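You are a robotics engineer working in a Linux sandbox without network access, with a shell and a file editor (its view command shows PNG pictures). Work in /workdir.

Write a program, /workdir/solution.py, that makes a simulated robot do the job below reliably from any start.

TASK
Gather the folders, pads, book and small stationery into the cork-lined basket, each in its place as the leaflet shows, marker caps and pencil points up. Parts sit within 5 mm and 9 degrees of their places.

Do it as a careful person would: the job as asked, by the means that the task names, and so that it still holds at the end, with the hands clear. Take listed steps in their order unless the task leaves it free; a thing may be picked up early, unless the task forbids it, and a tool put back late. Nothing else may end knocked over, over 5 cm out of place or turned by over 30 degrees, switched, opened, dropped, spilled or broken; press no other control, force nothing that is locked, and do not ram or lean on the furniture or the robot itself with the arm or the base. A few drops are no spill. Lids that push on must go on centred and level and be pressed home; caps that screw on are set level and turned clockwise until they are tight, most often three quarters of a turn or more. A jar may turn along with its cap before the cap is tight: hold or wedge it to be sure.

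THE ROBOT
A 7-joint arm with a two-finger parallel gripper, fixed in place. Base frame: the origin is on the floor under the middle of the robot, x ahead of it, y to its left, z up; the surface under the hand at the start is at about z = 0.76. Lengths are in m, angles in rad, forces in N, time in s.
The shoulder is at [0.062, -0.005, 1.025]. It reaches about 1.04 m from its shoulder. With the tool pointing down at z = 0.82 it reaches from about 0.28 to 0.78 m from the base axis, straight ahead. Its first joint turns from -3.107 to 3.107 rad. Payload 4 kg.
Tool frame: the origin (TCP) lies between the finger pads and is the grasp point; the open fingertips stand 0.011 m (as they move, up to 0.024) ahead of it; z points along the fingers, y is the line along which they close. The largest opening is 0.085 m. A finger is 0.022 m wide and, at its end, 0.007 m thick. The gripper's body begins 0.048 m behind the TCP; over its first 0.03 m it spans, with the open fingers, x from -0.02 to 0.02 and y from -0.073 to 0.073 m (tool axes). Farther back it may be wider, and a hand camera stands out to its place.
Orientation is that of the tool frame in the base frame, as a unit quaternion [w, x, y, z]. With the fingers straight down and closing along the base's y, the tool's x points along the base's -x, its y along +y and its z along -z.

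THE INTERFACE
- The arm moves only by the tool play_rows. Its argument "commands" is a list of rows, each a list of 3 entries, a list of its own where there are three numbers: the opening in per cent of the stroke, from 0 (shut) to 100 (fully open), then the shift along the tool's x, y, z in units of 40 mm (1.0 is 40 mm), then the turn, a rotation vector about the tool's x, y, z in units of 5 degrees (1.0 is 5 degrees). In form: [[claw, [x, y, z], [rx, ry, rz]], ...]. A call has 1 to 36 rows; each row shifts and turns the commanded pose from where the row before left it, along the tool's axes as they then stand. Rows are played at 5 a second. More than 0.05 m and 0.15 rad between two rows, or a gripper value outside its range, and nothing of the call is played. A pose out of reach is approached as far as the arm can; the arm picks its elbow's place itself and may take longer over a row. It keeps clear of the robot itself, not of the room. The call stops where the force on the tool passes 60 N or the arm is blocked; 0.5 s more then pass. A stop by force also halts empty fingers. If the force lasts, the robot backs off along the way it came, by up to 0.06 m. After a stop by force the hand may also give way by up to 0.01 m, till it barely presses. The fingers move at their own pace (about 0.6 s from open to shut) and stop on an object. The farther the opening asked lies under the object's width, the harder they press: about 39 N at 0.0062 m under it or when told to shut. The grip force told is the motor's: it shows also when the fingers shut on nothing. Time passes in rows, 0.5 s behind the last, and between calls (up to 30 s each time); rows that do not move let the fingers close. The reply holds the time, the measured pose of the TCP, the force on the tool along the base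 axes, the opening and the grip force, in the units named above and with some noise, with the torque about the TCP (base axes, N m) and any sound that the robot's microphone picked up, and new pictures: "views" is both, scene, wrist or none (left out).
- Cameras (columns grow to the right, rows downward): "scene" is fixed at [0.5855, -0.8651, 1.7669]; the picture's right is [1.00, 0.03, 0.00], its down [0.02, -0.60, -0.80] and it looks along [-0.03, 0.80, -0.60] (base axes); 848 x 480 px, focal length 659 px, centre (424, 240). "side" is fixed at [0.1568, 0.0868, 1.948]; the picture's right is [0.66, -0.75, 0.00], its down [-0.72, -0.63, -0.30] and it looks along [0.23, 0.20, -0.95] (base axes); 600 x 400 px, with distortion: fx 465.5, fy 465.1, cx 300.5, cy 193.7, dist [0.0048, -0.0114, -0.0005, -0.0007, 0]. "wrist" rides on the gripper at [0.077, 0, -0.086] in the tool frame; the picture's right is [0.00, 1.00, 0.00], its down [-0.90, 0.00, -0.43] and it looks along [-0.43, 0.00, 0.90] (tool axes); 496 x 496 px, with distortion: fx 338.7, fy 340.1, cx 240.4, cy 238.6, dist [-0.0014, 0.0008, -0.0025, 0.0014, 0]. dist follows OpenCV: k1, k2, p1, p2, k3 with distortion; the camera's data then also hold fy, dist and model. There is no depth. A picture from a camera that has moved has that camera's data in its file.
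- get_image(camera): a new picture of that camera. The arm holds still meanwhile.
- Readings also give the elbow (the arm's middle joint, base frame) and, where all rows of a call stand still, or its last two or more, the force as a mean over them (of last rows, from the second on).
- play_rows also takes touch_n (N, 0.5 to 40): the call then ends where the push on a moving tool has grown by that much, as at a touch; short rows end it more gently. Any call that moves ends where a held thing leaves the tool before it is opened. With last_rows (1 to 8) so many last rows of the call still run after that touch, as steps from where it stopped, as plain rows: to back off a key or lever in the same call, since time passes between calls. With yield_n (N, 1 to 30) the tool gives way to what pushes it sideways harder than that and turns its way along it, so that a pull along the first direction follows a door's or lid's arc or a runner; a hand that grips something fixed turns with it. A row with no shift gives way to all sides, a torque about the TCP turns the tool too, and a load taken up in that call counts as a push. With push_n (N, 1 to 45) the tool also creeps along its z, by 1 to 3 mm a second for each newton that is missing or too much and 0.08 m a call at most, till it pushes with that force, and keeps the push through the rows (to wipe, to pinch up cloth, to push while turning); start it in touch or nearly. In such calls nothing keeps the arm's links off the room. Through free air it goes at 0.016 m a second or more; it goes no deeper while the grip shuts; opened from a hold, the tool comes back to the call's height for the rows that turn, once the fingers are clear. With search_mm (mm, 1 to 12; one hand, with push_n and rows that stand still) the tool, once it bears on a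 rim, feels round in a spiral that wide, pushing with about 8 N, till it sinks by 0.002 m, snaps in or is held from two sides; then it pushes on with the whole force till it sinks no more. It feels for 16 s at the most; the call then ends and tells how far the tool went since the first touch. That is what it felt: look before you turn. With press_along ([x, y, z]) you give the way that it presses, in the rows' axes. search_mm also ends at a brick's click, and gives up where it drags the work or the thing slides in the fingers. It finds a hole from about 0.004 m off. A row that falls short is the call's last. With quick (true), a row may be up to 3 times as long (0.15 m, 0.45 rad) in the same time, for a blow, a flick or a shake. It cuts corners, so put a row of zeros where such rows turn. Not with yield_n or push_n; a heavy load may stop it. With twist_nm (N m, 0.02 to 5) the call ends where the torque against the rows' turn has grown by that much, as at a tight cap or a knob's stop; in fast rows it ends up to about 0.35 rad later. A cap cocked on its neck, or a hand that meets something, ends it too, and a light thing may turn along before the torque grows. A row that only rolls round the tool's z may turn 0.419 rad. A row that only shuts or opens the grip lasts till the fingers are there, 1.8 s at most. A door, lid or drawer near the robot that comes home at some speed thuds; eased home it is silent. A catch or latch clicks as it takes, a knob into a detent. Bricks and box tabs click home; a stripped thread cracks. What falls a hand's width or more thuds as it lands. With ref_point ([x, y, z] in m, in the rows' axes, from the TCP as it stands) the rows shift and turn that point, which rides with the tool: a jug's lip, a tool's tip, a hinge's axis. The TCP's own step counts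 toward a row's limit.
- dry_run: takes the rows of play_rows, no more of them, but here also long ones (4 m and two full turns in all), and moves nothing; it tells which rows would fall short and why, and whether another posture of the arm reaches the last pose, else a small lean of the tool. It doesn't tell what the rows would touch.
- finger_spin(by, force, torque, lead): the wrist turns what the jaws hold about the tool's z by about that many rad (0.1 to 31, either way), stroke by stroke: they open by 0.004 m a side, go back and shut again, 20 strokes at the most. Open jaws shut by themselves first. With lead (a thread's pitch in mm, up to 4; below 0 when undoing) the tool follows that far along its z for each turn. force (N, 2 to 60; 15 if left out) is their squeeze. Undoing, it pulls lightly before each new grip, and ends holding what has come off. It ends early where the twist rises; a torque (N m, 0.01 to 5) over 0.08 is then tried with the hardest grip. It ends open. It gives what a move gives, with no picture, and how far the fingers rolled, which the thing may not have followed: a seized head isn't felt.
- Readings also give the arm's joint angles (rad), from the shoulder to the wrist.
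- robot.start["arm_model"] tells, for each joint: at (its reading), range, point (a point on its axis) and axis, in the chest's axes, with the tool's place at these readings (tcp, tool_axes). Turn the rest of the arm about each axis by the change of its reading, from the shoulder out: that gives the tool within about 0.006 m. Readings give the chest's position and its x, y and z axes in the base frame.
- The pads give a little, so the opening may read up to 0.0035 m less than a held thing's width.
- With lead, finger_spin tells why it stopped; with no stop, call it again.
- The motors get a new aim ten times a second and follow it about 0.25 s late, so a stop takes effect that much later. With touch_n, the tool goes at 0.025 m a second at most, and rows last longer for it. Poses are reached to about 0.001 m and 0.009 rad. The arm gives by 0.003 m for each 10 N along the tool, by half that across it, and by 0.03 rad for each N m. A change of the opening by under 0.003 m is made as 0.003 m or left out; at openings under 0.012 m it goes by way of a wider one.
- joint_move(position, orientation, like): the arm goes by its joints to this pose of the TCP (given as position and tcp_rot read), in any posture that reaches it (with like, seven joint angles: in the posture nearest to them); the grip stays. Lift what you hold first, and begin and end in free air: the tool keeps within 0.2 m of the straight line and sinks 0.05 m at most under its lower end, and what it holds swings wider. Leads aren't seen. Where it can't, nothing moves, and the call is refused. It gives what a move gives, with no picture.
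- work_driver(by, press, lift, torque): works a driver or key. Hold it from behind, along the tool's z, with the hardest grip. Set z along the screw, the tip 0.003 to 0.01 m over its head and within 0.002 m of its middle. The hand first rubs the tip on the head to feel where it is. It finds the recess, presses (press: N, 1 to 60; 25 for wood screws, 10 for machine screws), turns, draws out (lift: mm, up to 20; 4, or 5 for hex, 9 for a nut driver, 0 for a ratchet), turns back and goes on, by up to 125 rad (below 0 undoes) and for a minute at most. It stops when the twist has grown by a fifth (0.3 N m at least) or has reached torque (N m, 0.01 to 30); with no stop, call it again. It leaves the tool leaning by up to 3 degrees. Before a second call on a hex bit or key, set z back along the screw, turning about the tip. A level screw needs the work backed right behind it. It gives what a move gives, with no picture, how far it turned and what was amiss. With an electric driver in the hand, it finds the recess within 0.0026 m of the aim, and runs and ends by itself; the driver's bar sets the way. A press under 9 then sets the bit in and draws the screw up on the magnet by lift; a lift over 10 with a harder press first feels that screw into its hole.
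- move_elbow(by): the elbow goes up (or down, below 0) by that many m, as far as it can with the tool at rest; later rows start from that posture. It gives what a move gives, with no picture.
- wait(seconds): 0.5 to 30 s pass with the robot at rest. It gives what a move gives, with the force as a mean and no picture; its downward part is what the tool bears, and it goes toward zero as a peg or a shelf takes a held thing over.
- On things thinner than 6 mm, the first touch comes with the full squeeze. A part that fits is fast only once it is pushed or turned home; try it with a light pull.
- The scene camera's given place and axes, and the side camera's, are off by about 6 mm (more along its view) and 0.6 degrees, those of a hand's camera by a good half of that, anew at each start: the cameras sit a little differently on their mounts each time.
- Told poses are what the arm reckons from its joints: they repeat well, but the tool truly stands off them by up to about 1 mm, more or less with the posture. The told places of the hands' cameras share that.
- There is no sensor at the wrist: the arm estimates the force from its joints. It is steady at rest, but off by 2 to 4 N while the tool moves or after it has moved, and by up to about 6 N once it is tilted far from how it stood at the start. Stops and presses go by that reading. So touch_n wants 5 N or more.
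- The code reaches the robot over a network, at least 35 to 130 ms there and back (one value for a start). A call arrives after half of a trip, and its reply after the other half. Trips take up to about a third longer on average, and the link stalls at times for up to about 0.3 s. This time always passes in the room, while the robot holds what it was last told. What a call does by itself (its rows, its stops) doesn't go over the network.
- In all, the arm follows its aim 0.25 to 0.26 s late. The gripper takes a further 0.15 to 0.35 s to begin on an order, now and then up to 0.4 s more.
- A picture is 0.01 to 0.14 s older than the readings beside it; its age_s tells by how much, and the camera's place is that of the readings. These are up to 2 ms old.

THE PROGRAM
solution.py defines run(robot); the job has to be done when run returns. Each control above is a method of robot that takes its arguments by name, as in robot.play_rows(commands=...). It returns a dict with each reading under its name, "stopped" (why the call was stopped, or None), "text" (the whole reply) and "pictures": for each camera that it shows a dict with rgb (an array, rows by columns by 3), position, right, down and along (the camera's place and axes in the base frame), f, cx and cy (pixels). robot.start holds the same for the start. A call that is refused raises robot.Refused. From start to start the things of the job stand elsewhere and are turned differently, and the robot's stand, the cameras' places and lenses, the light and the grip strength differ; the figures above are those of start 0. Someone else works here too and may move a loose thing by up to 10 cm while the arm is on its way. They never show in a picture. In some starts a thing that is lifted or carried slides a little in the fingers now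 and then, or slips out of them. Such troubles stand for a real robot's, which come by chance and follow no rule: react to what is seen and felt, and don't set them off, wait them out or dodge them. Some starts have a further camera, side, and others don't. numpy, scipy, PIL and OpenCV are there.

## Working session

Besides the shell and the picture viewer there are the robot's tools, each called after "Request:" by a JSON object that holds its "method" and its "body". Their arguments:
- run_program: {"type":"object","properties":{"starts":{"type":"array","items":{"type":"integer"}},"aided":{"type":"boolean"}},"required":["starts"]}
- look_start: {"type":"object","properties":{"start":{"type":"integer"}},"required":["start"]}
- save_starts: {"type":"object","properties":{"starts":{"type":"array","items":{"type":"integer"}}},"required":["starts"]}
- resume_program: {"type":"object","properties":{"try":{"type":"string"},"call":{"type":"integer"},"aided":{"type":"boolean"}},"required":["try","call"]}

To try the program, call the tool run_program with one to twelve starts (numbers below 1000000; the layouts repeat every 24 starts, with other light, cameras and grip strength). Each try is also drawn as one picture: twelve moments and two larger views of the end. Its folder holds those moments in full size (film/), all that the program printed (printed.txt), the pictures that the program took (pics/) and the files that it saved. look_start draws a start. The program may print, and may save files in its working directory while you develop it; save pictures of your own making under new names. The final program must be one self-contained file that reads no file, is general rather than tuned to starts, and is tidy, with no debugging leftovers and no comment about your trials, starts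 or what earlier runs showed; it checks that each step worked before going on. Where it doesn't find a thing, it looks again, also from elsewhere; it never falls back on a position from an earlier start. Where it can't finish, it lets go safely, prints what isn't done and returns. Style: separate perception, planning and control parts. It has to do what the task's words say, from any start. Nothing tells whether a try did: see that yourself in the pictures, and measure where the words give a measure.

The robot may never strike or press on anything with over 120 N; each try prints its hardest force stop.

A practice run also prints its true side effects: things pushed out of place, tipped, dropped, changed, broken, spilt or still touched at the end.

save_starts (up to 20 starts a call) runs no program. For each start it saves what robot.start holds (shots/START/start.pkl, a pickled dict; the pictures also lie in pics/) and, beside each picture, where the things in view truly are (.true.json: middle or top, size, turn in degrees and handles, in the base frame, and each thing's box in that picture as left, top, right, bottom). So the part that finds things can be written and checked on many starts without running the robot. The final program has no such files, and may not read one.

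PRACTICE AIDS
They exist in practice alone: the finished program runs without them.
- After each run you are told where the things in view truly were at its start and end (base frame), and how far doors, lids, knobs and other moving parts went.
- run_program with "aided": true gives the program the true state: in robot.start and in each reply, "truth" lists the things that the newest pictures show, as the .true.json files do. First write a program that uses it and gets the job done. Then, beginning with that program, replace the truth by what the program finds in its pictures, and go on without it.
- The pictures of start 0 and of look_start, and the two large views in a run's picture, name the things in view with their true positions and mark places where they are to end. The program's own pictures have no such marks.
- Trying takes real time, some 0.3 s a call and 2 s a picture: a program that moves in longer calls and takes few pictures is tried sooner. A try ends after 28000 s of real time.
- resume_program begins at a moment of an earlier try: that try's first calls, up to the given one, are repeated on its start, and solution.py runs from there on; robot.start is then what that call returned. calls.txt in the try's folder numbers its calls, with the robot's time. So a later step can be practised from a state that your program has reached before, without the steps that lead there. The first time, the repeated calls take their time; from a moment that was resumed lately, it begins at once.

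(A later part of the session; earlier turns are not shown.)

```bash
cd /workdir; cat dev/src/h_handler.py
```

```text
class Handler:
    """Takes the parts up and sets them down, checking each step."""

    NEAR = 0.035  # from where the last look is taken before a grasp

    def __init__(self, pilot, scout):
        self.pilot, self.scout = pilot, scout
        self.arm, self.planner, self.scene = pilot.arm, pilot.planner, scout.scene
        self.plan = None

    def fetch(self, part, sure):
        """Takes a part up. When it has only just been found, a poor sight of it is no reason to stop."""
        if part in STAPLERS and self.scene.at[part][2, 2] > 0.9 and not self.scout.orient(part) and not sure:
            raise Trouble("it is not where it was")
        if not any(self.approach(part, sure) for _ in range(3)):
            raise Trouble("it does not stay where it is seen")
        tool = self.scene.at[part] @ self.plan.take.tool
        if not (self.reach(tool) and self.arm.grip(self.plan.grasp.width)):
            self.arm.set_opening(self.plan.grasp.wide)
            self.arm.glide([tool @ pose(-Z * STAND_OFF)], Arm.GENTLE)
            raise Trouble("the fingers did not get hold of it")
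        trace("grip", width=self.arm.opening * 1000, want=self.plan.grasp.width * 1000)  #DEV
        self.pilot.load, self.pilot.hold = part, inverse(self.plan.grasp.tool)
        fault("lift", self, part)  #DEV
        self.arm.glide([shifted(tool, Z * self.plan.take.lift)], Arm.GENTLE)

    def approach(self, part, sure):
        """Brings the open hand close to a part, looking on the way. Tells whether the plan still stands."""
        arm, scene = self.arm, self.scene
        self.plan = plan = self.planner.choose(part, arm.aim, arm.joints, arm.opening)
        if plan is None:
            raise Trouble("there is no way to take it")
        trace("plan", cost=plan.cost, final=plan.spot.final, short=(plan.spot.frame[2, 3] + part.depth) * 1000, lean=np.degrees(np.arccos(min(1, plan.spot.frame[2, 2]))))  #DEV
        stand_off = scene.at[part] @ plan.take.tool @ pose(-Z * STAND_OFF)
        self.pilot.go(stand_off, plan.grasp.wide)
        for near in (False, True):
            blocked = near and arm.feel([(scene.at[part] @ plan.take.tool @ pose(-Z * self.NEAR), 6 * MM)])
            found = track_part(scene, part, [self.pilot.look()])
            trace("near" if near else "track", fit=found, was=scene.at[part])  #DEV
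            seen = found.holds(0.33)
            moved = seen and max(np.divide(gap(found.frame, scene.at[part]), (8 * MM, 8 * DEG))) > 1
            if blocked or (not sure and (not seen or (moved and part.holder))):
                arm.glide([stand_off], Arm.GENTLE)
                raise Trouble("it is not where it was")
            if seen:
                scene.at[part] = found.frame
            if moved:
                arm.glide([stand_off], Arm.GENTLE)
                return False
        arm.glide([scene.at[part] @ plan.take.tool @ pose(-Z * self.NEAR)], Arm.GENTLE)
        return True

    def reach(self, tool):
        """Puts the open fingers round the part, and tells whether they got there."""
        arm, short = self.arm, self.plan.grasp.short
        if arm.feel([(tool, 3 * MM)]):
            return False
        if short:
            arm.feel([(tool @ pose(Z * (short + 4 * MM)), 0.7 * MM)], 6)
            trace("NOTE reach", beyond=((inverse(tool) @ arm.tool)[2, 3] - short) * 1000)  #DEV
            arm.glide([tool @ pose(Z * min((inverse(tool) @ arm.tool)[2, 3], short + 1.5 * MM))], Arm.CREEP)
        return True

    def hover(self, lowered=0.0):
        return self.planner.hover(self.plan.spot, self.pilot.hold, lowered)

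    def deliver(self, part):
        """Takes the held part to the planned spot and lets it go there."""
        if not self.plan.spot.final:
            self.set_down(part)
            return
        hovers = self.bring(part)
        if part.kind == "flat":
            inserted = (hovers and self.insert()) or any(self.square_up(part) and self.insert() for _ in range(3))
        else:
            inserted = hovers and any(self.insert(aside) for aside in self.feelers())
        if not inserted:
            raise Trouble("it does not go into its pocket")
        self.let_go()
        self.scene.put_in(part)

    def bring(self, part):
        """Brings the held part over its pocket, looking out for the basket. Tells whether it hangs free there."""
        for sure in (False, True):
            self.pilot.go_over(self.hover())
            if self.scout.sees_basket() or sure:
                free = self.descend()
                if self.scout.sees_basket() or sure:
                    return free
            trace("NOTE basket doubted")  #DEV
            self.scout.find_basket_again()
            self.choose_spot(part, seatings(part))

    def descend(self):
        """Lowers the held part to over its spot. Tells whether it hangs free; not if it has slid far in the fingers."""
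        free = self.pilot.lower(self.hover())
        if not free and self.arm.aim[2, 3] > self.hover()[2, 3] + 0.04:
            raise Trouble("the way down was not free")
        return free

    def choose_spot(self, part, spots):
        spot = self.planner.best_spot(self.plan.grasp, spots, self.planner.obstacles(without=[part]))
        if spot is None:
            raise Trouble("there is no way to set it down")
        self.plan.spot = spot

    def feelers(self):
        """Offsets at which to try a pocket; most lie along the pads, where the part may have slid."""
        across = unit(self.hover()[:3, 1] * [1, 1, 0])
        along = np.cross(across, Z)
        steps = [(0, 0), (2, 0), (-2, 0), (0, 1.5), (0, -1.5), (4.5, 0), (-4.5, 0)]
        return [(a * along + b * across) * MM for a, b in steps]

    def insert(self, aside=0 * Z):
        """Lowers the held part into its pocket and tells whether it went in; if not, it is lifted again."""
        arm, over = self.arm, shifted(self.hover(), aside)
        depth = self.plan.spot.rise - HOVER - 0.3 * MM

        def sunk_by(length):
            return shifted(self.hover(HOVER + length), aside)

        def sunk():
            return ((over - arm.tool) @ self.pilot.hold)[2, 3] - HOVER

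        arm.glide([over], Arm.GENTLE)
        fault("insert", self, self.pilot.load)  #DEV
        stopped = arm.feel([(sunk_by(-5 * MM), 3 * MM), (sunk_by(3 * MM), MM), (sunk_by(depth), 2 * MM)])
        if stopped and 8 * MM < sunk() < depth - 3 * MM:
            arm.shift(Z * 1.5 * MM)
            stopped = arm.feel([(sunk_by(depth), 1.5 * MM)])
        trace("insert", aside=aside * 1000, sunk=sunk() * 1000, of=depth * 1000, stopped=stopped)  #DEV
        if stopped and sunk() < max(3 * MM, depth - 0.012):
            arm.glide([over], Arm.GENTLE)
            return False
        return True

    def square_up(self, part):
        """Stands a folder or pad that has slid in the fingers on the cork before its slot, and takes it afresh.

        Tells whether there was room for that.
        """
        arm, pilot = self.arm, self.pilot
        standing = self.scene.at["basket"] @ pose((part.mouth[0], part.mouth[1] - part.mouth[3] / 2 - 8 * MM, 0))
        plan = next(self.planner.plans(part, standing, sighting_grasps(part, self.plan.grasp), seatings(part)), None)
        if plan is None:
            return False
        tool = standing @ inverse(pilot.hold)
        arm.shift(Z * 0.012)
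        arm.glide([shifted(tool, Z * (arm.aim[2, 3] - tool[2, 3]))], Arm.GENTLE)
        arm.feel([(tool, 1.5 * MM)], 2 * TOUCH)
        trace("stand", short=(arm.tool[2, 3] - tool[2, 3]) * 1000)  #DEV
        arm.set_opening(plan.grasp.ajar)
        arm.glide([shifted(tool, Z * 0.5 * MM), standing @ plan.grasp.tool], Arm.GENTLE)
        if not arm.grip(plan.grasp.width):
            raise Trouble("the fingers did not get hold of it")
        pilot.load = None
        slide = slide_of(part, pilot.look(), standing)
        trace("NOTE squared", slide=slide * 1000)  #DEV
        pilot.load, pilot.hold, self.plan = part, inverse(plan.grasp.tool) @ pose(X * slide), plan
        arm.shift(Z * HOVER)
        return True

    def set_down(self, part):
        """Puts the held part down at the planned spot outside the basket."""
        self.pilot.go_over(self.hover())
        self.descend()
        self.arm.feel([(self.hover(self.plan.spot.rise), 1.5 * MM)], 6)
        self.let_go()
        self.scene.at[part] = self.scene.at["basket"] @ self.plan.spot.frame

    def put_aside(self, part):
        self.choose_spot(part, self.planner.parkings(part))
        self.set_down(part)

    def let_go(self):
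        grasp, spot = self.plan.grasp, self.plan.spot
        self.arm.set_opening(grasp.ajar)
        self.pilot.load = self.pilot.hold = None
        self.arm.glide([self.arm.aim @ inverse(spot.withdrawn(grasp, 0)) @ spot.withdrawn(grasp, RETREAT)], Arm.GENTLE)

    def note_drop(self, part):
        """After a slip: notes where the part should have come down, and takes the hand away."""
        scene, fallen = self.scene, self.arm.tool @ self.pilot.hold
        if np.linalg.norm((fallen - scene.at[part])[:2, 3]) > 0.03:
            scene.at[part] = shifted(fallen, Z * (TABLE - Boxes(part.bodies).lowest(fallen)))
        self.let_go()

    def abandon(self, part):
        """Frees the hand of a part that cannot be stowed: on a clear spot, or else straight down."""
        try:
            self.put_aside(part)
        except Trouble:
            if self.arm.holding:
                self.arm.feel([(shifted(self.arm.aim, Z * (TABLE - self.arm.aim[2, 3])), 3 * MM)], 6)
            if self.pilot.load:
                self.note_drop(part)

    def straighten(self, part):
        """Sets a leaning part upright by drawing its top along under a fingertip."""
        arm, nudge = self.arm, self.planner.nudge(part)
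        if nudge is None:
            raise Trouble("there is no way to set it upright")
        touch, back = nudge
        self.pilot.go(shifted(touch, Z * 0.025), NARROW)
        met = arm.feel([(shifted(touch, Z * 7 * MM), 4 * MM), (shifted(touch, -Z * 4 * MM), 0.7 * MM)], 6)
        trace("NOTE nudge", part=part.name, met=met, at=(arm.tool[2, 3] - touch[2, 3]) * 1000)  #DEV
        if met:
            arm.shift(-Z * 2.5 * MM, Arm.CREEP)
        arm.shift(back, Arm.CREEP)
        arm.shift(Z * 8 * MM, Arm.CREEP)
        arm.shift(Z * 0.02)
```

```bash
cd /workdir; cat dev/src/i_job.py
```

```text
# ======================================================================================
# The job
# ======================================================================================


def neighbours(part):
    """The part, and the folders and pads that the fingers may brush as they let it go."""
    return [other for other in STEPS
            if other is part or (other.kind == part.kind == "flat" and abs(other.mouth[1] - part.mouth[1]) < 0.035)]


class Job:
    """Stows the parts in the leaflet's order and sees to it that they stay as they should."""

    ATTEMPTS = 6

    def __init__(self, robot):
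        self.arm, self.scene = Arm(robot), Scene()
        self.pilot = Pilot(self.arm, Planner(self.arm.kinematics, self.scene))
        self.scout = Scout(self.pilot, self.scene)
        self.handler = Handler(self.pilot, self.scout)
        self.troubles = {}  # for each part that is amiss, what went wrong last

    def run(self):
        self.explore()
        for part in STEPS:
            self.stow(part)
        for _ in range(3):
            trace("==== review", job=self)  #DEV
            for part in [part for part in STEPS if part not in self.scene.placed]:
                self.stow(part)
            if self.review(STEPS, self.scout.overview()):
                break
        trace("==== end", job=self)  #DEV
        self.pilot.view_of(self.scene.at["basket"][:3, 3], 0.5)

    def explore(self):
        scene = self.scene
        self.arm.shift(Z * max(0.01, TABLE + 0.39 - self.arm.aim[2, 3]), Arm.STEADY)
        self.scout.find_basket()
        self.scout.survey(["rack", "pen rest", "leaflet"] + [part for part in STEPS if part.kind == "small"])
        if "rack" not in scene.at:
            raise Trouble("the rack was not found")
        scene.ground = Delaunay([frame[:2, 3] for frame in scene.at.values()])

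    def stow(self, part):
        """Gets one part into its pocket, mending what goes wrong on the way."""
        for _ in range(self.ATTEMPTS):
            trace("==== " + part.name, job=self)  #DEV
            try:
                sure = (part in self.troubles or part not in self.scene.at) and self.recover(part)
                self.troubles.pop(part, None)
                if part not in self.scene.placed:
                    if not self.pilot.load:
                        self.handler.fetch(part, sure)
                    self.handler.deliver(part)
                if part in self.scene.placed:
                    self.review(neighbours(part), [self.pilot.look()], straighten=part.kind == "flat")
                if part in self.scene.placed:
                    return
            except Trouble as trouble:
                trace("TROUBLE", why=trouble)  #DEV
                self.arm.robot.get_image(camera="scene")  #DEV
                self.troubles[part] = trouble
                if isinstance(trouble, Lost):
                    self.write_off(part)
                    return
        if self.pilot.load:
            self.handler.abandon(part)

    def write_off(self, part):
        """Goes on without a lost part, unless it is a large one that has fallen."""
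        if self.scene.holder(part) is None:
            self.scene.at.pop(part, None)
            if part.kind == "flat":
                raise Trouble(f"the {part.name} may be lying in the way")

    def recover(self, part):
        """Gets back to a known state after trouble. Tells whether the part has just been found."""
        if self.pilot.load and not self.arm.holding:
            self.handler.note_drop(part)
        if not self.pilot.load:
            self.scout.find_again(part)
            return True
        if self.scout.find_basket_again() > 3 * MM or part.kind == "flat":
            self.handler.choose_spot(part, seatings(part))
        else:
            self.handler.put_aside(part)
        return False

    def review(self, parts, views, straighten=True):
        """Checks those of the parts that are in the basket, more closely where the views leave a doubt.

        Tells whether all was well without the hand's doing anything.
        """
        scene, well = self.scene, len(self.scene.placed) == len(STEPS)
        for part in [part for part in parts if part in scene.placed]:
            self.troubles.pop(part, None)
            found = track_seated(scene, part, views)
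            trace("seated", fit=found, part=part.name, lean=scene.at["basket"][:3, :3].T @ scene.lean(part, found.frame) * 1000)  #DEV
            if not shows_seated(part, found) or (straighten and scene.leans(part, found.frame, 0.7)):
                try:
                    well &= self.settle(part, straighten)
                except Trouble as trouble:
                    trace("TROUBLE", why=trouble)  #DEV
                    self.troubles[part], well = trouble, False
        return well

    def settle(self, part, straighten):
        """Makes sure that a part is in its pocket and sets it upright. Tells whether it needed nothing."""
        for nudges in range(4):
            if not self.scout.inspect(part):
                self.scene.placed.remove(part)
                raise Trouble("it is not seen in its pocket")
            if not (straighten and self.scene.leans(part, self.scene.at[part])):
                return nudges == 0
            self.handler.straighten(part)
        raise Trouble("it does not stay upright")

    def report(self):
        for part in STEPS:
            if part not in self.scene.placed or part in self.troubles:
                print(f"Not done: the {part.name} ({self.troubles.get(part, 'its turn did not come')}).")


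def run(robot):
    robot = Recorder(robot)  #DEV
    job = Job(robot)
    try:
        job.run()
    except Trouble as trouble:
        print(f"Stopped: {trouble}.")
    finally:  #DEV
        robot.save()  #DEV
    job.report()
```

```bash
cd /workdir; cat dev/src/f_control.py dev/src/g_scout.py
```

```text
# ======================================================================================
# Control
# ======================================================================================

TOUCH = 8.0  # newtons


class Trouble(Exception):
    """A step did not go as planned."""


class OutOfReach(Trouble):
    """The arm could not get to a pose."""


class Lost(Trouble):
    """A part is nowhere to be seen."""


class Arm:
    """Moves the tool along poses and keeps the latest readings."""

    ROWS_A_CALL = 36
    ROW_SHIFT, ROW_TURN = 0.04, 5 * DEG
    STEADY, GENTLE, CREEP = (0.025, 0.075), (0.007, 0.03), (0.0015, 0.01)  # length and angle of a row

    def __init__(self, robot):
        self.robot = robot
        self.kinematics = Kinematics(robot.start)
        self.reading = robot.start
        self.aim = self.tool
        self.claw = 100.0
        self.holding = False

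    @property
    def tool(self):
        w, x, y, z = self.reading["tcp_rot"]
        return pose(self.reading["position"], Rotation.from_quat([x, y, z, w]).as_matrix())

    @property
    def joints(self):
        return np.array(self.reading["joint angles"])

    @property
    def opening(self):
        return self.reading["grip_width"]

    def note(self, reading, aim):
        """Takes in the reply to a move. Returns why the arm stopped early, or None."""
        self.reading = reading
        self.aim = self.tool if reading["stopped"] else aim
        if self.holding and (self.opening < 2.5 * MM or "left the tool" in (reading["stopped"] or "")):
            self.holding = False
            raise Trouble("it slipped from the fingers")
        return reading["stopped"]

    def play(self, poses, **options):
        """Plays one call's worth of poses and a row at rest."""
        rows, last = [], self.aim
        for following in poses + poses[-1:]:
            step = inverse(last) @ following
            rows.append([self.claw, (step[:3, 3] / self.ROW_SHIFT).tolist(), (rotvec(step) / self.ROW_TURN).tolist()])
            last = following
        return self.note(self.robot.play_rows(commands=rows, **options), last)

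    def glide(self, path, pace=STEADY):
        """Follows a path through free air, easing in and out."""
        path = [self.aim] + list(path)
        spans = [max(np.divide(gap(a, b), pace)) for a, b in zip(path, path[1:])]
        marks = np.r_[0, np.cumsum(spans)]
        if marks[-1] < 0.01:
            return
        calls = int(np.ceil(marks[-1] / (self.ROWS_A_CALL - 4)))
        share = marks[-1] / calls
        count = int(np.ceil(share)) + 2
        speeds = np.minimum(np.minimum(np.arange(count) + 1, count - np.arange(count)) / 3, 1)
        for call in range(calls):
            poses = []
            for mark in share * (call + np.cumsum(speeds) / speeds.sum()):
                k = min(np.searchsorted(marks, mark, side="right") - 1, len(spans) - 1)
                poses.append(between(path[k], path[k + 1], min(1, (mark - marks[k]) / max(spans[k], 1e-9))))
            if self.play(poses):
                raise Trouble("the arm was stopped")
            distance, angle = gap(self.tool, self.aim)
            if distance > 6 * MM or angle > 2 * DEG:
                self.aim = self.tool
                raise OutOfReach("the arm fell short of its path")

    def shift(self, by, pace=GENTLE):
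        self.glide([shifted(self.aim, by)], pace)

    def feel(self, legs, touch=TOUCH):
        """Follows (pose, row length) legs until the tool meets something, and tells whether it did."""
        poses, batch = [], self.ROWS_A_CALL - 1
        for end, length in legs:
            poses += subdivide(poses[-1] if poses else self.aim, end, length, self.GENTLE[1])
        return any(self.play(poses[first:first + batch], touch_n=touch) for first in range(0, len(poses), batch))

    def swing(self, first, last):
        """Goes from one posture to another by the joints, or along the same way by rows where that is refused."""
        stages = np.linspace(first, last, int(np.abs(last - first)[:6].max() / 0.8) + 2)
        for before, after in zip(stages, stages[1:]):
            if not self.move_joints(self.kinematics.forward(after), like=after.tolist()):
                self.glide([self.kinematics.forward(joints) for joints in np.linspace(before, after, 25)[1:]])

    def move_joints(self, target, **options):
        """Lets the robot find its own way to a pose, and tells whether it found one."""
        x, y, z, w = Rotation.from_matrix(target[:3, :3]).as_quat()
        try:
            reply = self.robot.joint_move(position=target[:3, 3].tolist(), orientation=[w, x, y, z], **options)
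        except self.robot.Refused:
            return False
        if self.note(reply, target):
            raise Trouble("the arm was stopped")
        return True

    def set_opening(self, opening):
        claw = float(np.clip(100 * opening / FULL_OPENING, 0, 100))
        self.holding = False
        if claw != self.claw:
            self.claw = claw
            self.play([self.aim])

    def grip(self, width):
        """Shuts the fingers and tells whether they hold something that wide."""
        self.set_opening(0)
        self.holding = abs(self.opening - width) < min(4.5 * MM, width / 2)
        return self.holding

    def picture(self):
        return self.robot.get_image(camera="wrist")["pictures"]["wrist"]


class Pilot:
    """Takes the hand about the scene along planned ways, and takes the pictures."""

    def __init__(self, arm, planner):
        self.arm, self.planner = arm, planner
        self.mount, self.gains = np.eye(4), (1, 1, 1)
        self.load = self.hold = None  # the part in the hand, and its pose in the tool frame

    def look(self):
        view = View(self.arm.picture(), self.arm.opening, self.mount, self.gains)
        if self.load:
            view.leave_out(body.grown(2 * MM).at(view.tool @ self.hold) for body in self.load.bodies)
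        self.arm.aim = view.tool
        return view

    def ways(self, goal, opening=None):
        openings = (self.arm.opening, self.arm.opening if opening is None else opening)
        return self.planner.routes(self.arm.aim, self.arm.joints, goal, openings, self.load, self.hold)

    def go_over(self, goal, opening=None):
        """Goes to where the way down to a pose begins, and sets the fingers there."""
        for tried in range(4):
            for top, postures in itertools.islice(self.ways(goal, opening), tried, tried + 1):
                try:
                    self.arm.glide([top])
                    for first, last in itertools.pairwise(postures):
                        self.arm.swing(first, last)
                except OutOfReach:
                    trace("NOTE out of reach")  #DEV
                    self.unwind()
                    continue
                if opening is not None:
                    self.arm.set_opening(opening)
                return
        raise Trouble("there is no free way")

    def unwind(self):
        """Gets the arm out of a posture from which the planned ways fail: up, then to an easy one."""
        arm, refuge = self.arm, self.planner.refuge(self.arm.aim)
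        trace("NOTE unwind")  #DEV
        with contextlib.suppress(OutOfReach):
            arm.shift(Z * max(0, refuge[2, 3] - 0.1 - arm.aim[2, 3]), Arm.STEADY)
        if not arm.move_joints(refuge, like=arm.kinematics.posture(refuge).tolist()):
            arm.move_joints(refuge)

    def lower(self, goal):
        """Goes straight down to a pose and tells whether the way was free; if not, it backs off a little."""
        met = gap(self.arm.aim, goal)[0] > 0.5 * MM and self.arm.feel([(goal, 0.02)], 1.25 * TOUCH)
        if met:
            self.arm.shift(Z * HOVER)
        return not met

    def go(self, goal, opening=None):
        self.go_over(goal, opening)
        if not self.lower(goal):
            raise Trouble("the way down was not free")

    def view_of(self, target, distance, heading=None, tilt=0):
        """A view of a point, as a list that is empty if the arm finds no place to look from."""
        opening = None if self.load else FULL_OPENING
        for unwound in (False, True):
            for tool in itertools.islice(self.planner.outlooks(target, distance, heading, tilt), 6):
                if any(self.ways(tool, opening)):
                    self.go(tool, opening)
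                    return [self.look()]
            if unwound or any(self.ways(self.planner.refuge(self.arm.aim))):
                return []
            self.unwind()


class Scout:
    """Goes looking for things and notes them in the scene."""

    SURVEY = [(-0.38, 0.02), (-0.12, -0.18), (0.17, -0.18), (0.44, -0.15), (0.38, 0.1)]  # in the basket's frame
    WIDER_SURVEY = [(-0.35, -0.2), (0.6, -0.05), (0.3, -0.3), (-0.45, 0.2), (0.05, 0.25), (0.0, -0.3)]
    ASIDE = [(0.06, 0.06, 0), (-0.06, -0.06, 0), (0.1, -0.1, 0), (-0.1, 0.1, 0)]

    def __init__(self, pilot, scene):
        self.pilot, self.scene = pilot, scene

    def find_basket(self):
        for azimuth in np.array([20, -20, 55, 0, 40, -50, 85]) * DEG:
            centre = rot(Z * azimuth) @ X * 0.55 + Z * CORK_TOP
            views = self.pilot.view_of(centre, 0.5)
            found = search_basket(self.scene, views, centre, 0.25) if views else None
            if found and found.holds(0.75, 200) and self.calibrate(views, found.frame):
                return
        raise Trouble("the basket was not found")

    def calibrate(self, views, basket):
        """Learns the camera's mount and colour cast from views round the basket."""
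        middle = basket[:3, 3]
        azimuth = np.arctan2(middle[1], middle[0])
        for roll in np.array([-90, 0, 90]) * DEG:
            tool = pose((*middle[:2], TABLE + 0.31), rot(Z * (azimuth + roll)) @ TOOL_DOWN)
            if any(self.pilot.ways(tool)):
                self.pilot.go(tool)
                views.append(self.pilot.look())
        views += self.pilot.view_of(middle, 0.4, azimuth + np.pi, 35)
        mount, found = calibrate(self.scene, views, basket)
        trace("calibrate", mount=np.r_[mount[:3, 3], rotvec(mount)] * 1000, fit=found)  #DEV
        if found.holds(0.75):
            self.pilot.mount, self.pilot.gains = mount, colour_gains(views, found.frame)
            self.scene.at["basket"] = found.frame
        return found.holds(0.75)

    def survey(self, wanted):
        """Looks over the table, and farther afield if need be, until the wanted things are all found."""
        scene, views = self.scene, []
        for spots in [self.SURVEY] + [[spot] for spot in self.WIDER_SURVEY]:
            for spot in spots:
                views += self.pilot.view_of(carry(scene.at["basket"], (*spot, 0)), 0.45)
            wanted = [thing for thing in wanted if not (views and self.find(thing, views))]
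            if not wanted:
                break
        return not wanted

    def find(self, thing, views):
        """Searches views of the table for a thing, and tells whether it was found."""
        scene, basket = self.scene, self.scene.at["basket"]
        if thing == "leaflet":
            found = search_leaflet(views, carry(basket, (0.35, 0.2, 0)), 0.25, yaws_from(basket, -50, 50, 3))
            good, parts = found.holds(0.55), []
        elif thing in FIXTURES:
            centre = carry(basket, X * (-0.36 if thing == "rack" else 0.34))
            parts = [part for part in STEPS if part.holder == thing]
            found = search_holder(thing, parts, facing(views, centre), centre, 0.25, yaws_from(basket, 30, 150, 2))
            good = found.holds(0.4)
        else:
            found = search_part(scene, thing, views, carry(basket, (0.1, -0.1, 0)), 0.55)
            good, parts = found.holds(0.4, 40), []
        trace(_nm(thing), fit=found)  #DEV
        if good:
            scene.at.update({thing: found.frame} | {part: found.frame @ part.home for part in parts})
        return good

    def find_again(self, part):
        """Looks for a part round where it was last known: in its pocket, in its holder, then anywhere."""
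        scene = self.scene
        spots = carry(scene.at["basket"], [(*spot, 0) for spot in self.SURVEY + self.WIDER_SURVEY])
        if part in scene.at:
            centre = carry(scene.at[part], part.middle)
            if np.linalg.norm((centre - scene.seat(part)[:3, 3])[:2]) < 0.025 and self.inspect(part):
                scene.placed.add(part)
                return
            if self.look_round(part, centre, self.ASIDE):
                return
            spots = sorted(spots, key=lambda spot: np.linalg.norm(spot - centre))
        if part.kind == "small" and self.survey([part]):
            return
        if part.kind == "flat" or not any(self.look_round(part, spot, self.ASIDE[:2]) for spot in spots):
            raise Lost("it was not found")

    def look_round(self, part, centre, asides):
        """Takes more and more views about a point till the part is found, and tells whether it was."""
        views = []
        for aside in asides:
            views += self.pilot.view_of(centre + aside, 0.36)
            if len(views) > 1 and (self.find_in_holder(part, views) or self.find_loose(part, views, centre)):
                return True
        return False

    def find_in_holder(self, part, views):
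        scene, holder = self.scene, self.scene.holder(part)
        if holder is None:
            return False
        yaws = yaws_from(scene.at[holder], -50, 50, 2)
        found = search_holder(holder, scene.members(holder), views, scene.at[holder][:3, 3], 0.15, yaws)
        trace(holder, fit=found, was=scene.at[holder])  #DEV
        if found.holds(0.45, 50) and max(np.divide(gap(found.frame, scene.at[holder]), (5 * MM, 2 * DEG))) > 1:
            scene.move(holder, found.frame)
        found = track_part(scene, part, views)
        trace(part.name, fit=found, was=scene.at[part])  #DEV
        if found.holds(0.45):
            scene.at[part] = found.frame
        return found.holds(0.45)

    def find_loose(self, part, views, centre):
        for view in views:
            view.leave_out(self.scene.doubles(part))
        found = search_dropped(self.scene, part, views, centre)
        trace(part.name, fit=found, was=self.scene.at.get(part))  #DEV
        if found.holds(0.5, 40):
            self.scene.at[part] = found.frame
        return found.holds(0.5, 40)

    def orient(self, part):
        """Looks at a stapler from the side, where hinge and jaw differ most. Tells whether it was seen."""
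        scene, frame, views, found = self.scene, self.scene.at[part], [], None
        outer = np.sign(frame[:3, 1] @ (frame - scene.at["basket"])[:3, 3])
        for side, aside in itertools.product((outer, -outer), (0, 40)):
            views += self.pilot.view_of(carry(frame, part.middle), 0.24, yaw_of(frame) + side * (90 + aside) * DEG, 45)
            if views:
                other, found = sorted((track_part(scene, part, views, spin) for spin in (0, np.pi)), key=Fit.merit)
                trace("orient", fit=found, other=other.support, was=frame)  #DEV
                if found.count >= 40 and (found.support < 0.3 or found.support > other.support + 0.15):
                    break
        if found and found.holds(0.5):
            scene.at[part] = found.frame
        return found is None or found.holds(0.5)

    def sees_basket(self):
        """Tells whether the basket is about where it was, for all that the camera shows from here."""
        scene = self.scene
        found = track_basket(scene, [self.pilot.look()])
        trace("basket", fit=found, was=scene.at["basket"])  #DEV
        if found.count < 100:
            return True
        if found.support < 0.45 or max(np.divide(gap(found.frame, scene.at["basket"]), (4 * MM, 1.5 * DEG))) > 1:
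            return False
        scene.move("basket", between(scene.at["basket"], found.frame, found.count / (found.count + 900)))
        return True

    def find_basket_again(self):
        """Looks for the basket round where it was, and returns how far it has moved."""
        scene, basket, views = self.scene, self.scene.at["basket"], []
        for aside in ((0.06, -0.08, 0), (-0.06, -0.08, 0), (0.15, 0, 0), (-0.15, 0, 0)):
            views += self.pilot.view_of(carry(basket, aside), 0.48)
            if len(views) > 1:
                found = search_basket(scene, views, basket[:3, 3], 0.15, yaws_from(basket, -50, 50, 2))
                trace("basket", fit=found, was=basket)  #DEV
                if found.holds(0.7, 80):
                    scene.move("basket", shifted(found.frame, Z * (basket[2, 3] - found.frame[2, 3])))
                    return gap(basket, scene.at["basket"])[0]
        raise Trouble("the basket was not found again")

    def view_from_front(self, target, distance, aside, tilt):
        return self.pilot.view_of(target, distance, yaw_of(self.scene.at["basket"]) + (90 + aside) * DEG, -tilt)

    def overview(self):
        points = carry(self.scene.at["basket"], [(x, -0.02, 0.06) for x in (-0.07, 0.07)])
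        return [view for point in points for view in self.view_from_front(point, 0.34, 0, 10)]

    def inspect(self, part):
        """Looks closely at a part's pocket, and tells whether the part is in it."""
        scene, views = self.scene, []
        top = carry(scene.seat(part), Z * part.size[2])
        for aside, tilt in ((35, 20), (-35, 20), (0, 0)):
            views += self.view_from_front(top, 0.26, aside, tilt)
            if len(views) > 1:
                found = track_seated(scene, part, views)
                trace("inspect", fit=found, part=part.name, lean=scene.at["basket"][:3, :3].T @ scene.lean(part, found.frame) * 1000)  #DEV
                if shows_seated(part, found):
                    scene.at[part] = found.frame if scene.leans(part, found.frame) else scene.seat(part)
                    return True
        return False
```

```bash
cd /workdir; cat dev/src/e_planning.py
```

```text
# ======================================================================================
# Planning
# ======================================================================================

ROOM = [
    Box.spanning((-1, 2), (-2, 2), (0, TABLE), "table"),
    Box.spanning((-0.02, 0.14), (-0.08, 0.08), (0, 1.12), "robot"),
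    *MAST,
]
UNSEEN = Box.spanning((-1, 2), (-2, 2), (0, TABLE + 0.27), "unseen")  # as high as the tallest thing of the job
STAND_OFF = 0.075  # from where a part is looked at before it is grasped
HOVER = 0.012  # of a part's foot over the cork
RETREAT = 0.055
NARROW = 0.0125  # the least opening to which the fingers go directly
BERTH = 0.018  # kept round the hand and its load while the arm swings
COSTLY = 14  # a plan that costs more is worth a detour


@dataclass
class Grasp:
    tool: np.ndarray  # in the part's frame
    width: float
    cost: float
    short: float = 0.0  # how far the hand stops before it, to feel for the surface under the part

    @property
    def wide(self):
        return min(self.width + 0.014, FULL_OPENING)

    @property
    def ajar(self):
        return max(self.width + 0.005, NARROW)


@dataclass
class Take:
    tool: np.ndarray  # in the part's frame, before the fingers close
    lift: float
    cost: float


@dataclass
class Spot:
    frame: np.ndarray  # the part's pose when it is let go, in the basket's frame
    rise: float  # how far above that it is held before it is lowered
    cost: float
    final: bool = True
    bow: float = 0.0  # how far the hand leans forward above a far spot, to keep the wrist within reach

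    def raised(self, height):
        return shifted(self.frame, Z * height) @ turn(X * self.bow * height / self.rise)

    def withdrawn(self, grasp, length):
        """The tool's pose as it backs away from the part."""
        tool = self.frame @ grasp.tool @ pose(-Z * length)
        return pose(tool[:3, 3], rot(X * self.bow * length / RETREAT) @ tool[:3, :3])


@dataclass
class Plan:
    grasp: Grasp
    take: Take
    spot: Spot

    @property
    def cost(self):
        return self.grasp.cost + self.take.cost + self.spot.cost


def by_cost(options):
    return sorted(options, key=lambda option: option.cost)


def cheapest(options, extra_cost):
    """The best of the options once each one's extra cost is added; None if that is infinite for all."""
    best, bound = None, np.inf
    for option in by_cost(options):
        if option.cost >= bound:
            break
        cost = option.cost + extra_cost(option)
        if cost < bound:
            best, bound = replace(option, cost=cost), cost
    return best


def tipped(towards, degrees, start=-Z):
    return start * np.cos(degrees * DEG) + towards * np.sin(degrees * DEG)


def make_grasp(tip, approach, camera_side, width, cost):
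    """The grasp with the fingertips at a point, pointing one way, with the camera towards the given side."""
    across = unit(camera_side - approach * (approach @ camera_side))
    axes = np.array([across, np.cross(approach, across), approach]).T
    return Grasp(pose(tip - approach * fingertip(width), axes), width, cost)


def top_grasp(part, side, tilt, bite, width, cost, offset=0.0):
    approach = tipped(side, tilt)
    return make_grasp(X * offset + Z * (part.size[2] - bite / 2) + approach * bite / 2, approach, side, width, cost)


def flat_grasps(part):
    """By the top edge, if possible above the centre of mass, where gravity does not turn the part."""
    options = itertools.product((1, -1), range(-50, 51, 10), (0.024, 0.018, 0.013), (0, 0.04, -0.04, 0.08, -0.08))
    for side, tilt, bite, offset in options:
        if abs(offset) < part.size[0] / 2 - 0.012:
            cost = abs(tilt - 5) / 15 + (0.024 - bite) * 300 + (side < 0) + abs(offset) * 100
            yield top_grasp(part, side * X, tilt, bite, part.size[1], cost, offset)


def sighting_grasps(part, grasp):
    """Grasps on a flat part that the hand can slide to from this one, with the camera out beyond the part's end."""
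    side, end = np.sign(grasp.tool[0, 0]), part.size[0] / 2
    for tilt, bite in itertools.product(range(-30, 21, 10), (0.024, 0.018, 0.013)):
        centred = top_grasp(part, side * X, tilt, bite, grasp.width, abs(tilt) / 15 + (0.024 - bite) * 200)
        offset = side * (end + 0.03) - (centred.tool @ CAMERA_MOUNT)[0, 3]
        if abs(offset) < end - 0.024:
            yield replace(centred, tool=shifted(centred.tool, X * offset))


def pack_grasps(part):
    """By the blister's sides, in front of the card; or else across blister and card."""
    for side, tilt in itertools.product((-1, 1), range(15, 61, 5)):
        tip = Y * (0.005 - 0.011 * np.cos(tilt * DEG)) + Z * (part.depth + 0.003 + 0.011 * np.sin(tilt * DEG))
        yield make_grasp(tip, tipped(Y, tilt), side * Y, part.bodies[1].size[0], abs(tilt - 30) / 15 + (side > 0))
    for end, side, tilt in itertools.product((-1, 1), (-1, 1), range(5, 66, 10)):
        tip, cost = X * end * 0.012 * min(1, tilt / 45) + Z * 0.042, 3 + abs(tilt - 45) / 25 + (side < 0)
        yield make_grasp(tip, tipped(-end * X, tilt), -side * end * X, part.size[1], cost)


def pen_grasps(part):
    """Across, with the camera over the end that goes up; on a bare surface with the fingertips alone, either way."""
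    for tilt, (along, cost), bite in itertools.product(range(0, 36, 5), ((0.02, 0), (0.059, 2)), (7.5, 4.5)):
        approach = tipped(-Z, tilt, X)
        tip = part.middle + Z * along + approach * bite * MM
        yield make_grasp(tip, approach, Z, part.size[1], cost + abs(tilt - 25) / 10 + (7.5 - bite) * 1.5)
    for end, tilt, along in itertools.product((1, -1), (0, 10, -10, 20, -20), (0.02, 0, -0.02, 0.04, 0.059, -0.059)):
        bite = min(part.size[1] / 2, 4.5 * MM) - 0.011 * abs(np.sin(tilt * DEG))
        tip, cost = part.middle + Z * end * along + X * bite, 7 + abs(tilt) / 10 + abs(along - 0.02) * 20
        yield replace(make_grasp(tip, tipped(-end * Z, tilt, X), end * Z, part.size[1], cost), short=4 * MM)


def small_grasps(part):
    """From above, across the thickness or along the width; at a slant for a part that has fallen over."""
    width, thickness, height = part.size
    ways = [(X, thickness, 0)] + ([(Y, width, 4)] if thickness < width < FULL_OPENING - 0.012 else [])
    for (axis, span, cost), side in itertools.product(ways, (1, -1) if part.turns == 1 else (1,)):
        for tilt, bite in itertools.product(range(-30, 31, 10), (0.025, 0.02, 0.016, 0.013)):
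            if bite >= 0.02 or not cost:
                yield top_grasp(part, side * axis, tilt, bite, span, cost + abs(tilt) / 15 + (0.025 - bite) * 200)
        for tilt, bite in itertools.product((-69, -57, -45, 45, 57, 69), (2 * MM, -2 * MM)):
            approach = tipped(side * axis, tilt)
            tip = Z * (height - 0.014) + approach * bite
            yield make_grasp(tip, approach, side * axis, span, cost + 7 - bite * 500)


def grasps(part):
    """The ways to hold a part that keep it clear of the palm."""
    found = {"flat": flat_grasps, "pack": pack_grasps, "pen": pen_grasps, "small": small_grasps}[part.kind](part)
    bodies = Boxes(part.bodies)
    return [grasp for grasp in found if Boxes(hand_boxes(grasp.width)[12:]).gap_to(bodies, grasp.tool) > 3 * MM]


def spins(part):
    """The turns about its z that leave a part looking the same."""
    return [turn(Z * angle) for angle in np.linspace(0, 2 * np.pi, part.turns or 24, endpoint=False)]


def takes(part, frame, grasp, lift):
    """The ways to get a grasp on a part that rests at a pose.

    The hand may lean sideways a little on a loose part: the part then turns to lie flat between the pads.
    """
    if not part.turns and frame[2, 2] < 0.9:
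        down, rolls = frame[:3, :3].T @ -Z, np.array([0, 10, -10, 20, -20]) * DEG
        tool = turn(Z * np.arctan2(down[1], down[0])) @ grasp.tool @ pose(-Z * grasp.short)
        return [Take(turn(Z * roll) @ tool, lift, abs(roll) * 6) for roll in rolls]
    contact = pose(Z * (fingertip(grasp.width) - 5 * MM))
    rolls = np.array([0, 7, -7, 14, -14] if part.kind == "small" and part.turns else [0]) * DEG
    return [Take(spin @ grasp.tool @ contact @ turn(X * roll) @ inverse(contact), lift, abs(roll) * 20)
            for roll in rolls for spin in spins(part)]


def seatings(part):
    """The spots in its pocket at which a part may be let go: seated, a little short, or leaning forward."""
    found = []
    for short in np.array([0, 2, 4, 6, 9, 12, 15, 18]) * MM:
        if part.depth - short >= (0.005 if part.kind == "small" else 0.02):
            found.append((short * 200, pose(Z * short)))
            if part.kind == "flat":
                found.append((short * 200 + 0.4, pose(Z * short, rot(X * 0.5 * DEG))))
    if part.turns == 1 and part.kind != "flat":
        for lean, sunk in itertools.product(np.arange(4, 25, 2) * DEG, np.array([16, 13, 10, 8, 6.5, 5, 4]) * MM):
            fits = part.size[1] * np.cos(lean) + sunk * np.tan(lean) < part.mouth[3] - 2 * MM
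            if fits and part.depth / 3 < sunk < part.depth:
                foot = Y * sunk * np.tan(lean) / 2 + Z * (part.depth - sunk + part.size[1] / 2 * np.sin(lean))
                found.append((lean / DEG / 6 + (part.depth - sunk) * 300, pose(foot, rot(X * lean))))
    spots = [Spot(part.seat @ end @ spin, HOVER + part.depth - end[2, 3], cost)
             for cost, end in found for spin in spins(part)]
    if part.kind == "flat":
        spots += [replace(spot, cost=spot.cost + bow / 2, bow=bow * DEG) for spot in spots[:6] for bow in (2.5, 5)]
    return spots


class Planner:
    """Chooses grasps and ways that keep the arm, the hand and its load clear of everything known."""

    LIFTS = {"rack": 0.045, "pen rest": 0.03, None: 0.03}

    def __init__(self, kinematics, scene):
        self.kinematics, self.scene = kinematics, scene

    def obstacles(self, without=()):
        return Boxes(ROOM + self.scene.boxes(without) + ([UNSEEN] if self.scene.ground is None else []))

    def follow(self, poses, joints):
        """The joint angles at the end of a path of poses, or None if it leaves the arm's reach."""
        for tool in poses:
            joints = self.kinematics.solve(tool, joints) if joints is not None else None
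        return joints

    def station_cost(self, tools, hand, obstacles):
        """What it costs to go through these poses, for narrow gaps and a strained arm; infinite if impossible."""
        room = Boxes.WIDE
        for tool in tools:
            room = min(room, hand.gap_to(obstacles, tool))
            if room < 0.5 * MM:
                return np.inf
        joints = self.kinematics.posture(tools[0])
        strain = 0
        for tool in tools:
            joints = self.follow([tool], joints)
            if joints is None:
                return np.inf
            room = min(room, self.kinematics.clearance(joints, obstacles) - 0.01)
            strain = max(strain, self.kinematics.strain(joints))
        return np.inf if room < 0.5 * MM else strain + 8 * max(0, 1 - room / (5 * MM)) ** 2

    def best_take(self, part, frame, grasp, lift, obstacles):
        hand = Boxes(hand_boxes(grasp.wide))

        def cost(take):
            tool = frame @ take.tool
            backs = [tool @ pose(-Z * back) for back in (0, 0.02, 0.045, STAND_OFF)]
            return self.station_cost(backs + [shifted(tool, Z * lift / 2), shifted(tool, Z * lift)], hand, obstacles)

        return cheapest(takes(part, frame, grasp, lift), cost)

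    def best_spot(self, grasp, spots, obstacles):
        hand = Boxes(hand_boxes(grasp.ajar))

        def cost(spot):
            tools = [spot.withdrawn(grasp, back) for back in (0, 0.02, RETREAT)]
            tools += [spot.raised(spot.rise / k) @ grasp.tool for k in (2, 1)]
            return self.station_cost(self.scene.at["basket"] @ np.array(tools), hand, obstacles)

        return cheapest(spots, cost)

    def plans(self, part, frame, candidates, spots):
        """Ways to take a part from a pose to one of the spots, the best first."""
        obstacles, found = self.obstacles(without=[part]), []
        lift = self.LIFTS[self.scene.holder(part)]
        for grasp in by_cost(candidates):
            found = by_cost(found)
            while found and found[0].cost <= grasp.cost:
                yield found.pop(0)
            take = self.best_take(part, frame, grasp, lift, obstacles)
            spot = take and self.best_spot(grasp, spots, obstacles)
            if spot:
                found.append(Plan(grasp, take, spot))
        yield from by_cost(found)

    def detours(self, part):
        """Ways to put a part down where it can be taken better than where it is, at the cost of both legs."""
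        if part.kind == "flat" or self.scene.holder(part) == "pen rest":
            return
        obstacles, frame = self.obstacles(without=[part]), self.scene.at[part]
        lift = self.LIFTS[self.scene.holder(part)]
        firsts = [grasp for grasp in by_cost(grasps(part)) if self.best_take(part, frame, grasp, lift, obstacles)]
        seated = [(grasp, self.best_spot(grasp, seatings(part), obstacles)) for grasp in grasps(part)]
        lasts = by_cost(replace(grasp, cost=grasp.cost + spot.cost) for grasp, spot in seated if spot)[:6]
        for parking in self.parkings(part) if firsts else []:
            there = self.scene.at["basket"] @ parking.frame
            onward = ((grasp, self.best_take(part, there, grasp, self.LIFTS[None], obstacles)) for grasp in lasts)
            cost = next((grasp.cost + take.cost for grasp, take in onward if take and take.cost < 2), None)
            if cost is not None:
                yield from itertools.islice(self.plans(part, frame, firsts[:12], [replace(parking, cost=cost)]), 1)

    def parkings(self, part):
        """Spots where a part can be put down: its own place in its holder, or clear ones on the table."""
        scene, to_basket = self.scene, inverse(self.scene.at["basket"])
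        if part.kind in ("flat", "pen"):
            home = to_basket @ scene.at[part.holder] @ part.home
            return [Spot(home @ spin, self.LIFTS[part.holder], 0, final=False) for spin in spins(part)]
        ticks = np.arange(-0.6, 0.6, 0.02)
        points = np.array([(x, y, TABLE) for x in ticks for y in ticks]) + scene.at["basket"][:3, 3] * [1, 1, 0]
        points = points[scene.ground.find_simplex(points[:, :2]) >= 0]
        gaps = Boxes(ROOM[1:] + scene.boxes(without=[part])).distances(points).min(1) - part.size[0] / 2
        chosen = []
        for k in np.argsort(-gaps):
            if gaps[k] > 0.008 and all(np.linalg.norm(points[k] - other) > 0.035 for other in chosen):
                chosen.append(points[k])
        return [Spot(to_basket @ upright(*point, yaw), HOVER, rank / 10, final=False)
                for rank, point in enumerate(chosen[:15]) for yaw in np.arange(0, 360, 30) * DEG]

    def choose(self, part, tool, joints, opening):
        """The best plan for a part that has free ways from where the arm is; None if there is none."""
        frame = self.scene.at[part]

        def first_open(plans):
            for plan in itertools.islice(plans, 40):
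                grasping = frame @ plan.take.tool
                lifted, hold = shifted(grasping, Z * plan.take.lift), inverse(plan.grasp.tool)
                there = self.routes(tool, joints, grasping @ pose(-Z * STAND_OFF), (opening, plan.grasp.wide))
                onward = self.routes(lifted, None, self.hover(plan.spot, hold), (plan.grasp.width,) * 2, part, hold)
                if any(there) and any(onward):
                    return plan
            return None

        direct = first_open(self.plans(part, frame, grasps(part), seatings(part)))
        if direct and direct.cost < COSTLY:
            return direct
        detour = first_open(self.detours(part))
        return detour if detour and (not direct or detour.cost < direct.cost) else direct

    def hover(self, spot, hold, lowered=0.0):
        """The tool's pose with the held part over a spot."""
        return self.scene.at["basket"] @ spot.raised(spot.rise - lowered) @ inverse(hold)

    def nudge(self, part):
        """The tool's pose with one fingertip on a leaning part's top, and the shift that sets the part upright.

        The farther a part leans, the farther its foot has slid the other way, and the top must get over the foot.
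        """
        seat, top = self.scene.seat(part), carry(self.scene.at[part], Z * part.size[2])
        lean = self.scene.lean(part, self.scene.at[part])
        back = -lean - unit(lean) * max(0, np.linalg.norm(lean) - 6 * MM) / 2
        options = []
        for heading, tilt, aside in itertools.product(range(90, 450, 180 if part.kind == "flat" else 45),
                                                      (0, 8, -8, 16, -16, 24, -24), (0, -3, 3, -6, 6, -8, 8)):
            side = seat[:3, :3] @ rot(Z * heading * DEG) @ X
            touch = make_grasp(top, tipped(side, tilt), side, NARROW, abs(tilt) / 8 + abs(aside) / 3)
            options.append(replace(touch, tool=touch.tool @ pose((aside * MM, NARROW / 2 + 3.5 * MM, 0))))
        hand, obstacles = Boxes(hand_boxes(NARROW)), self.obstacles(without=[part])
        stops = (-MM * Z, back - MM * Z, back + 0.025 * Z, 0.025 * Z)
        best = cheapest(options, lambda o: self.station_cost([shifted(o.tool, by) for by in stops], hand, obstacles))
        return (best.tool, back) if best else None

    def routes(self, start, joints, goal, openings, part=None, hold=None):
        """Ways to a pose, the lowest first: straight up, across by the joints, straight down.

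        Each is the pose at which to leave off rising, and the postures of the way across, at whose end the
        fingers change from one opening to the other. In the last ways one joint moves before or after the rest.
        """
        if self.follow([start], joints) is None and (eased := self.kinematics.posture(start)) is not None:
            joints = eased
        goal_joints = self.kinematics.posture(goal)
        if joints is None or goal_joints is None:
            return
        load = [body.at(hold) for body in part.bodies] if part else []
        leaving, arriving = (Boxes(hand_boxes(opening) + load) for opening in openings)
        obstacles = self.obstacles(without=[part])
        for height in TABLE + np.array([0, 0.09, 0.13, 0.18, 0.22, 0.245, 0.265, 0.3, 0.36]):
            ends = [list(itertools.islice(tops, 2)) for tops in (
                self.raised(start, joints, leaving, height, obstacles),
                self.unflipped(self.raised(goal, goal_joints, arriving, height, obstacles), goal))]
            for (top, first), (_, last) in itertools.product(*ends):
                if self.is_free(first, last, leaving, obstacles):
                    yield top, [first, last]
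                    break
        for (top, first), (_, last), alone in itertools.product(*ends, np.eye(7, dtype=bool)[[1, 0, 2, 6, 4]]):
            for corner in (np.where(alone, last, first), np.where(alone, first, last)):
                if self.is_free(first, corner, leaving, obstacles) and self.is_free(corner, last, leaving, obstacles):
                    yield top, [first, corner, last]

    def is_free(self, first, last, moving, obstacles):
        return all(moving.gap_to(obstacles, self.kinematics.forward(joints)) > BERTH
                   and self.kinematics.clearance(joints, obstacles) > BERTH
                   for joints in np.linspace(first, last, int(np.abs(last - first).max() / 0.04) + 2))

    def raised(self, tool, joints, moving, height, obstacles):
        """Poses and joints after rising till all is above a height; drawn in or out, or tipped, where need be."""
        if moving.lowest(tool) >= height:
            yield tool, joints
            return
        least = min(moving.gap_to(obstacles, tool) - 0.5 * MM, 3 * MM)
        farthest = max(0.72, self.kinematics.stretch(tool))
        inwards = unit((self.kinematics.shoulder - tool[:3, 3]) * [1, 1, 0])
        edgewise = unit(np.cross(tool[:3, 1], Z))
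        edgewise *= np.sign(edgewise @ inwards)
        reaches = (0.05, 0.1, 0.15, 0.22, 0.3) if self.kinematics.stretch(tool) > 0.45 else (-0.06, -0.12)
        pulls = [0 * Z] + [way * reach for reach in reaches for way in (inwards, edgewise)]
        for tip, pull in itertools.product(np.array([0, 12, 24]) * DEG, pulls):
            top = pose(tool[:3, 3] + pull, rot(np.cross(Z, edgewise) * tip) @ tool[:3, :3])
            top = shifted(top, Z * (height - moving.lowest(top)))
            if self.kinematics.stretch(top) < farthest and moving.gap_to(obstacles, top) > BERTH:
                path = subdivide(tool, top, 0.02, 0.1)
                if all(moving.gap_to(obstacles, step) > least for step in path):
                    last = self.follow(path, joints)
                    if last is not None:
                        yield top, last

    def unflipped(self, tops, goal):
        """The poses and joints over a goal, with an upturned wrist put right where the way down allows it."""
        for top, joints in tops:
            if abs(joints[4]) > self.kinematics.UPTURNED_WRIST:
                joints = self.kinematics.posture(top)
                if self.follow(subdivide(top, goal, 0.02, 0.1), joints) is None:
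                    continue
            yield top, joints

    def refuge(self, tool):
        """An easy pose high over the table, on the side where the tool is."""
        heading = rot(Z * np.clip(np.arctan2(tool[1, 3], tool[0, 3]), -0.9, 0.6))
        return pose(heading @ X * 0.5 + Z * (TABLE + 0.52), heading @ rot(Y * -25 * DEG) @ TOOL_DOWN)

    def outlooks(self, target, distance, heading=None, tilt=0):
        """Tool poses from which the camera looks at a point, the nearest to what was asked first."""
        heading = np.arctan2(target[1], target[0]) if heading is None else heading
        options = itertools.product((1, 1.2, 0.85, 1.45), (0, -12, 12, -25, -38), (0, 30, -30, 70, -70))
        hand, obstacles = Boxes(hand_boxes(FULL_OPENING)), self.obstacles()
        for scale, more, aside in sorted(options, key=lambda o: abs(o[0] - 1) * 4 + abs(o[1]) / 15 + abs(o[2]) / 40):
            side = rot(Z * (heading + aside * DEG)) @ X
            along, right = tipped(-side, tilt + more), np.cross(side, Z)
            camera = pose(target - along * distance * scale, np.array([right, np.cross(along, right), along]).T)
            tool = camera @ inverse(CAMERA_MOUNT)
            if hand.gap_to(obstacles, tool) > 0.02 and self.kinematics.posture(tool) is not None:
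                yield tool
```

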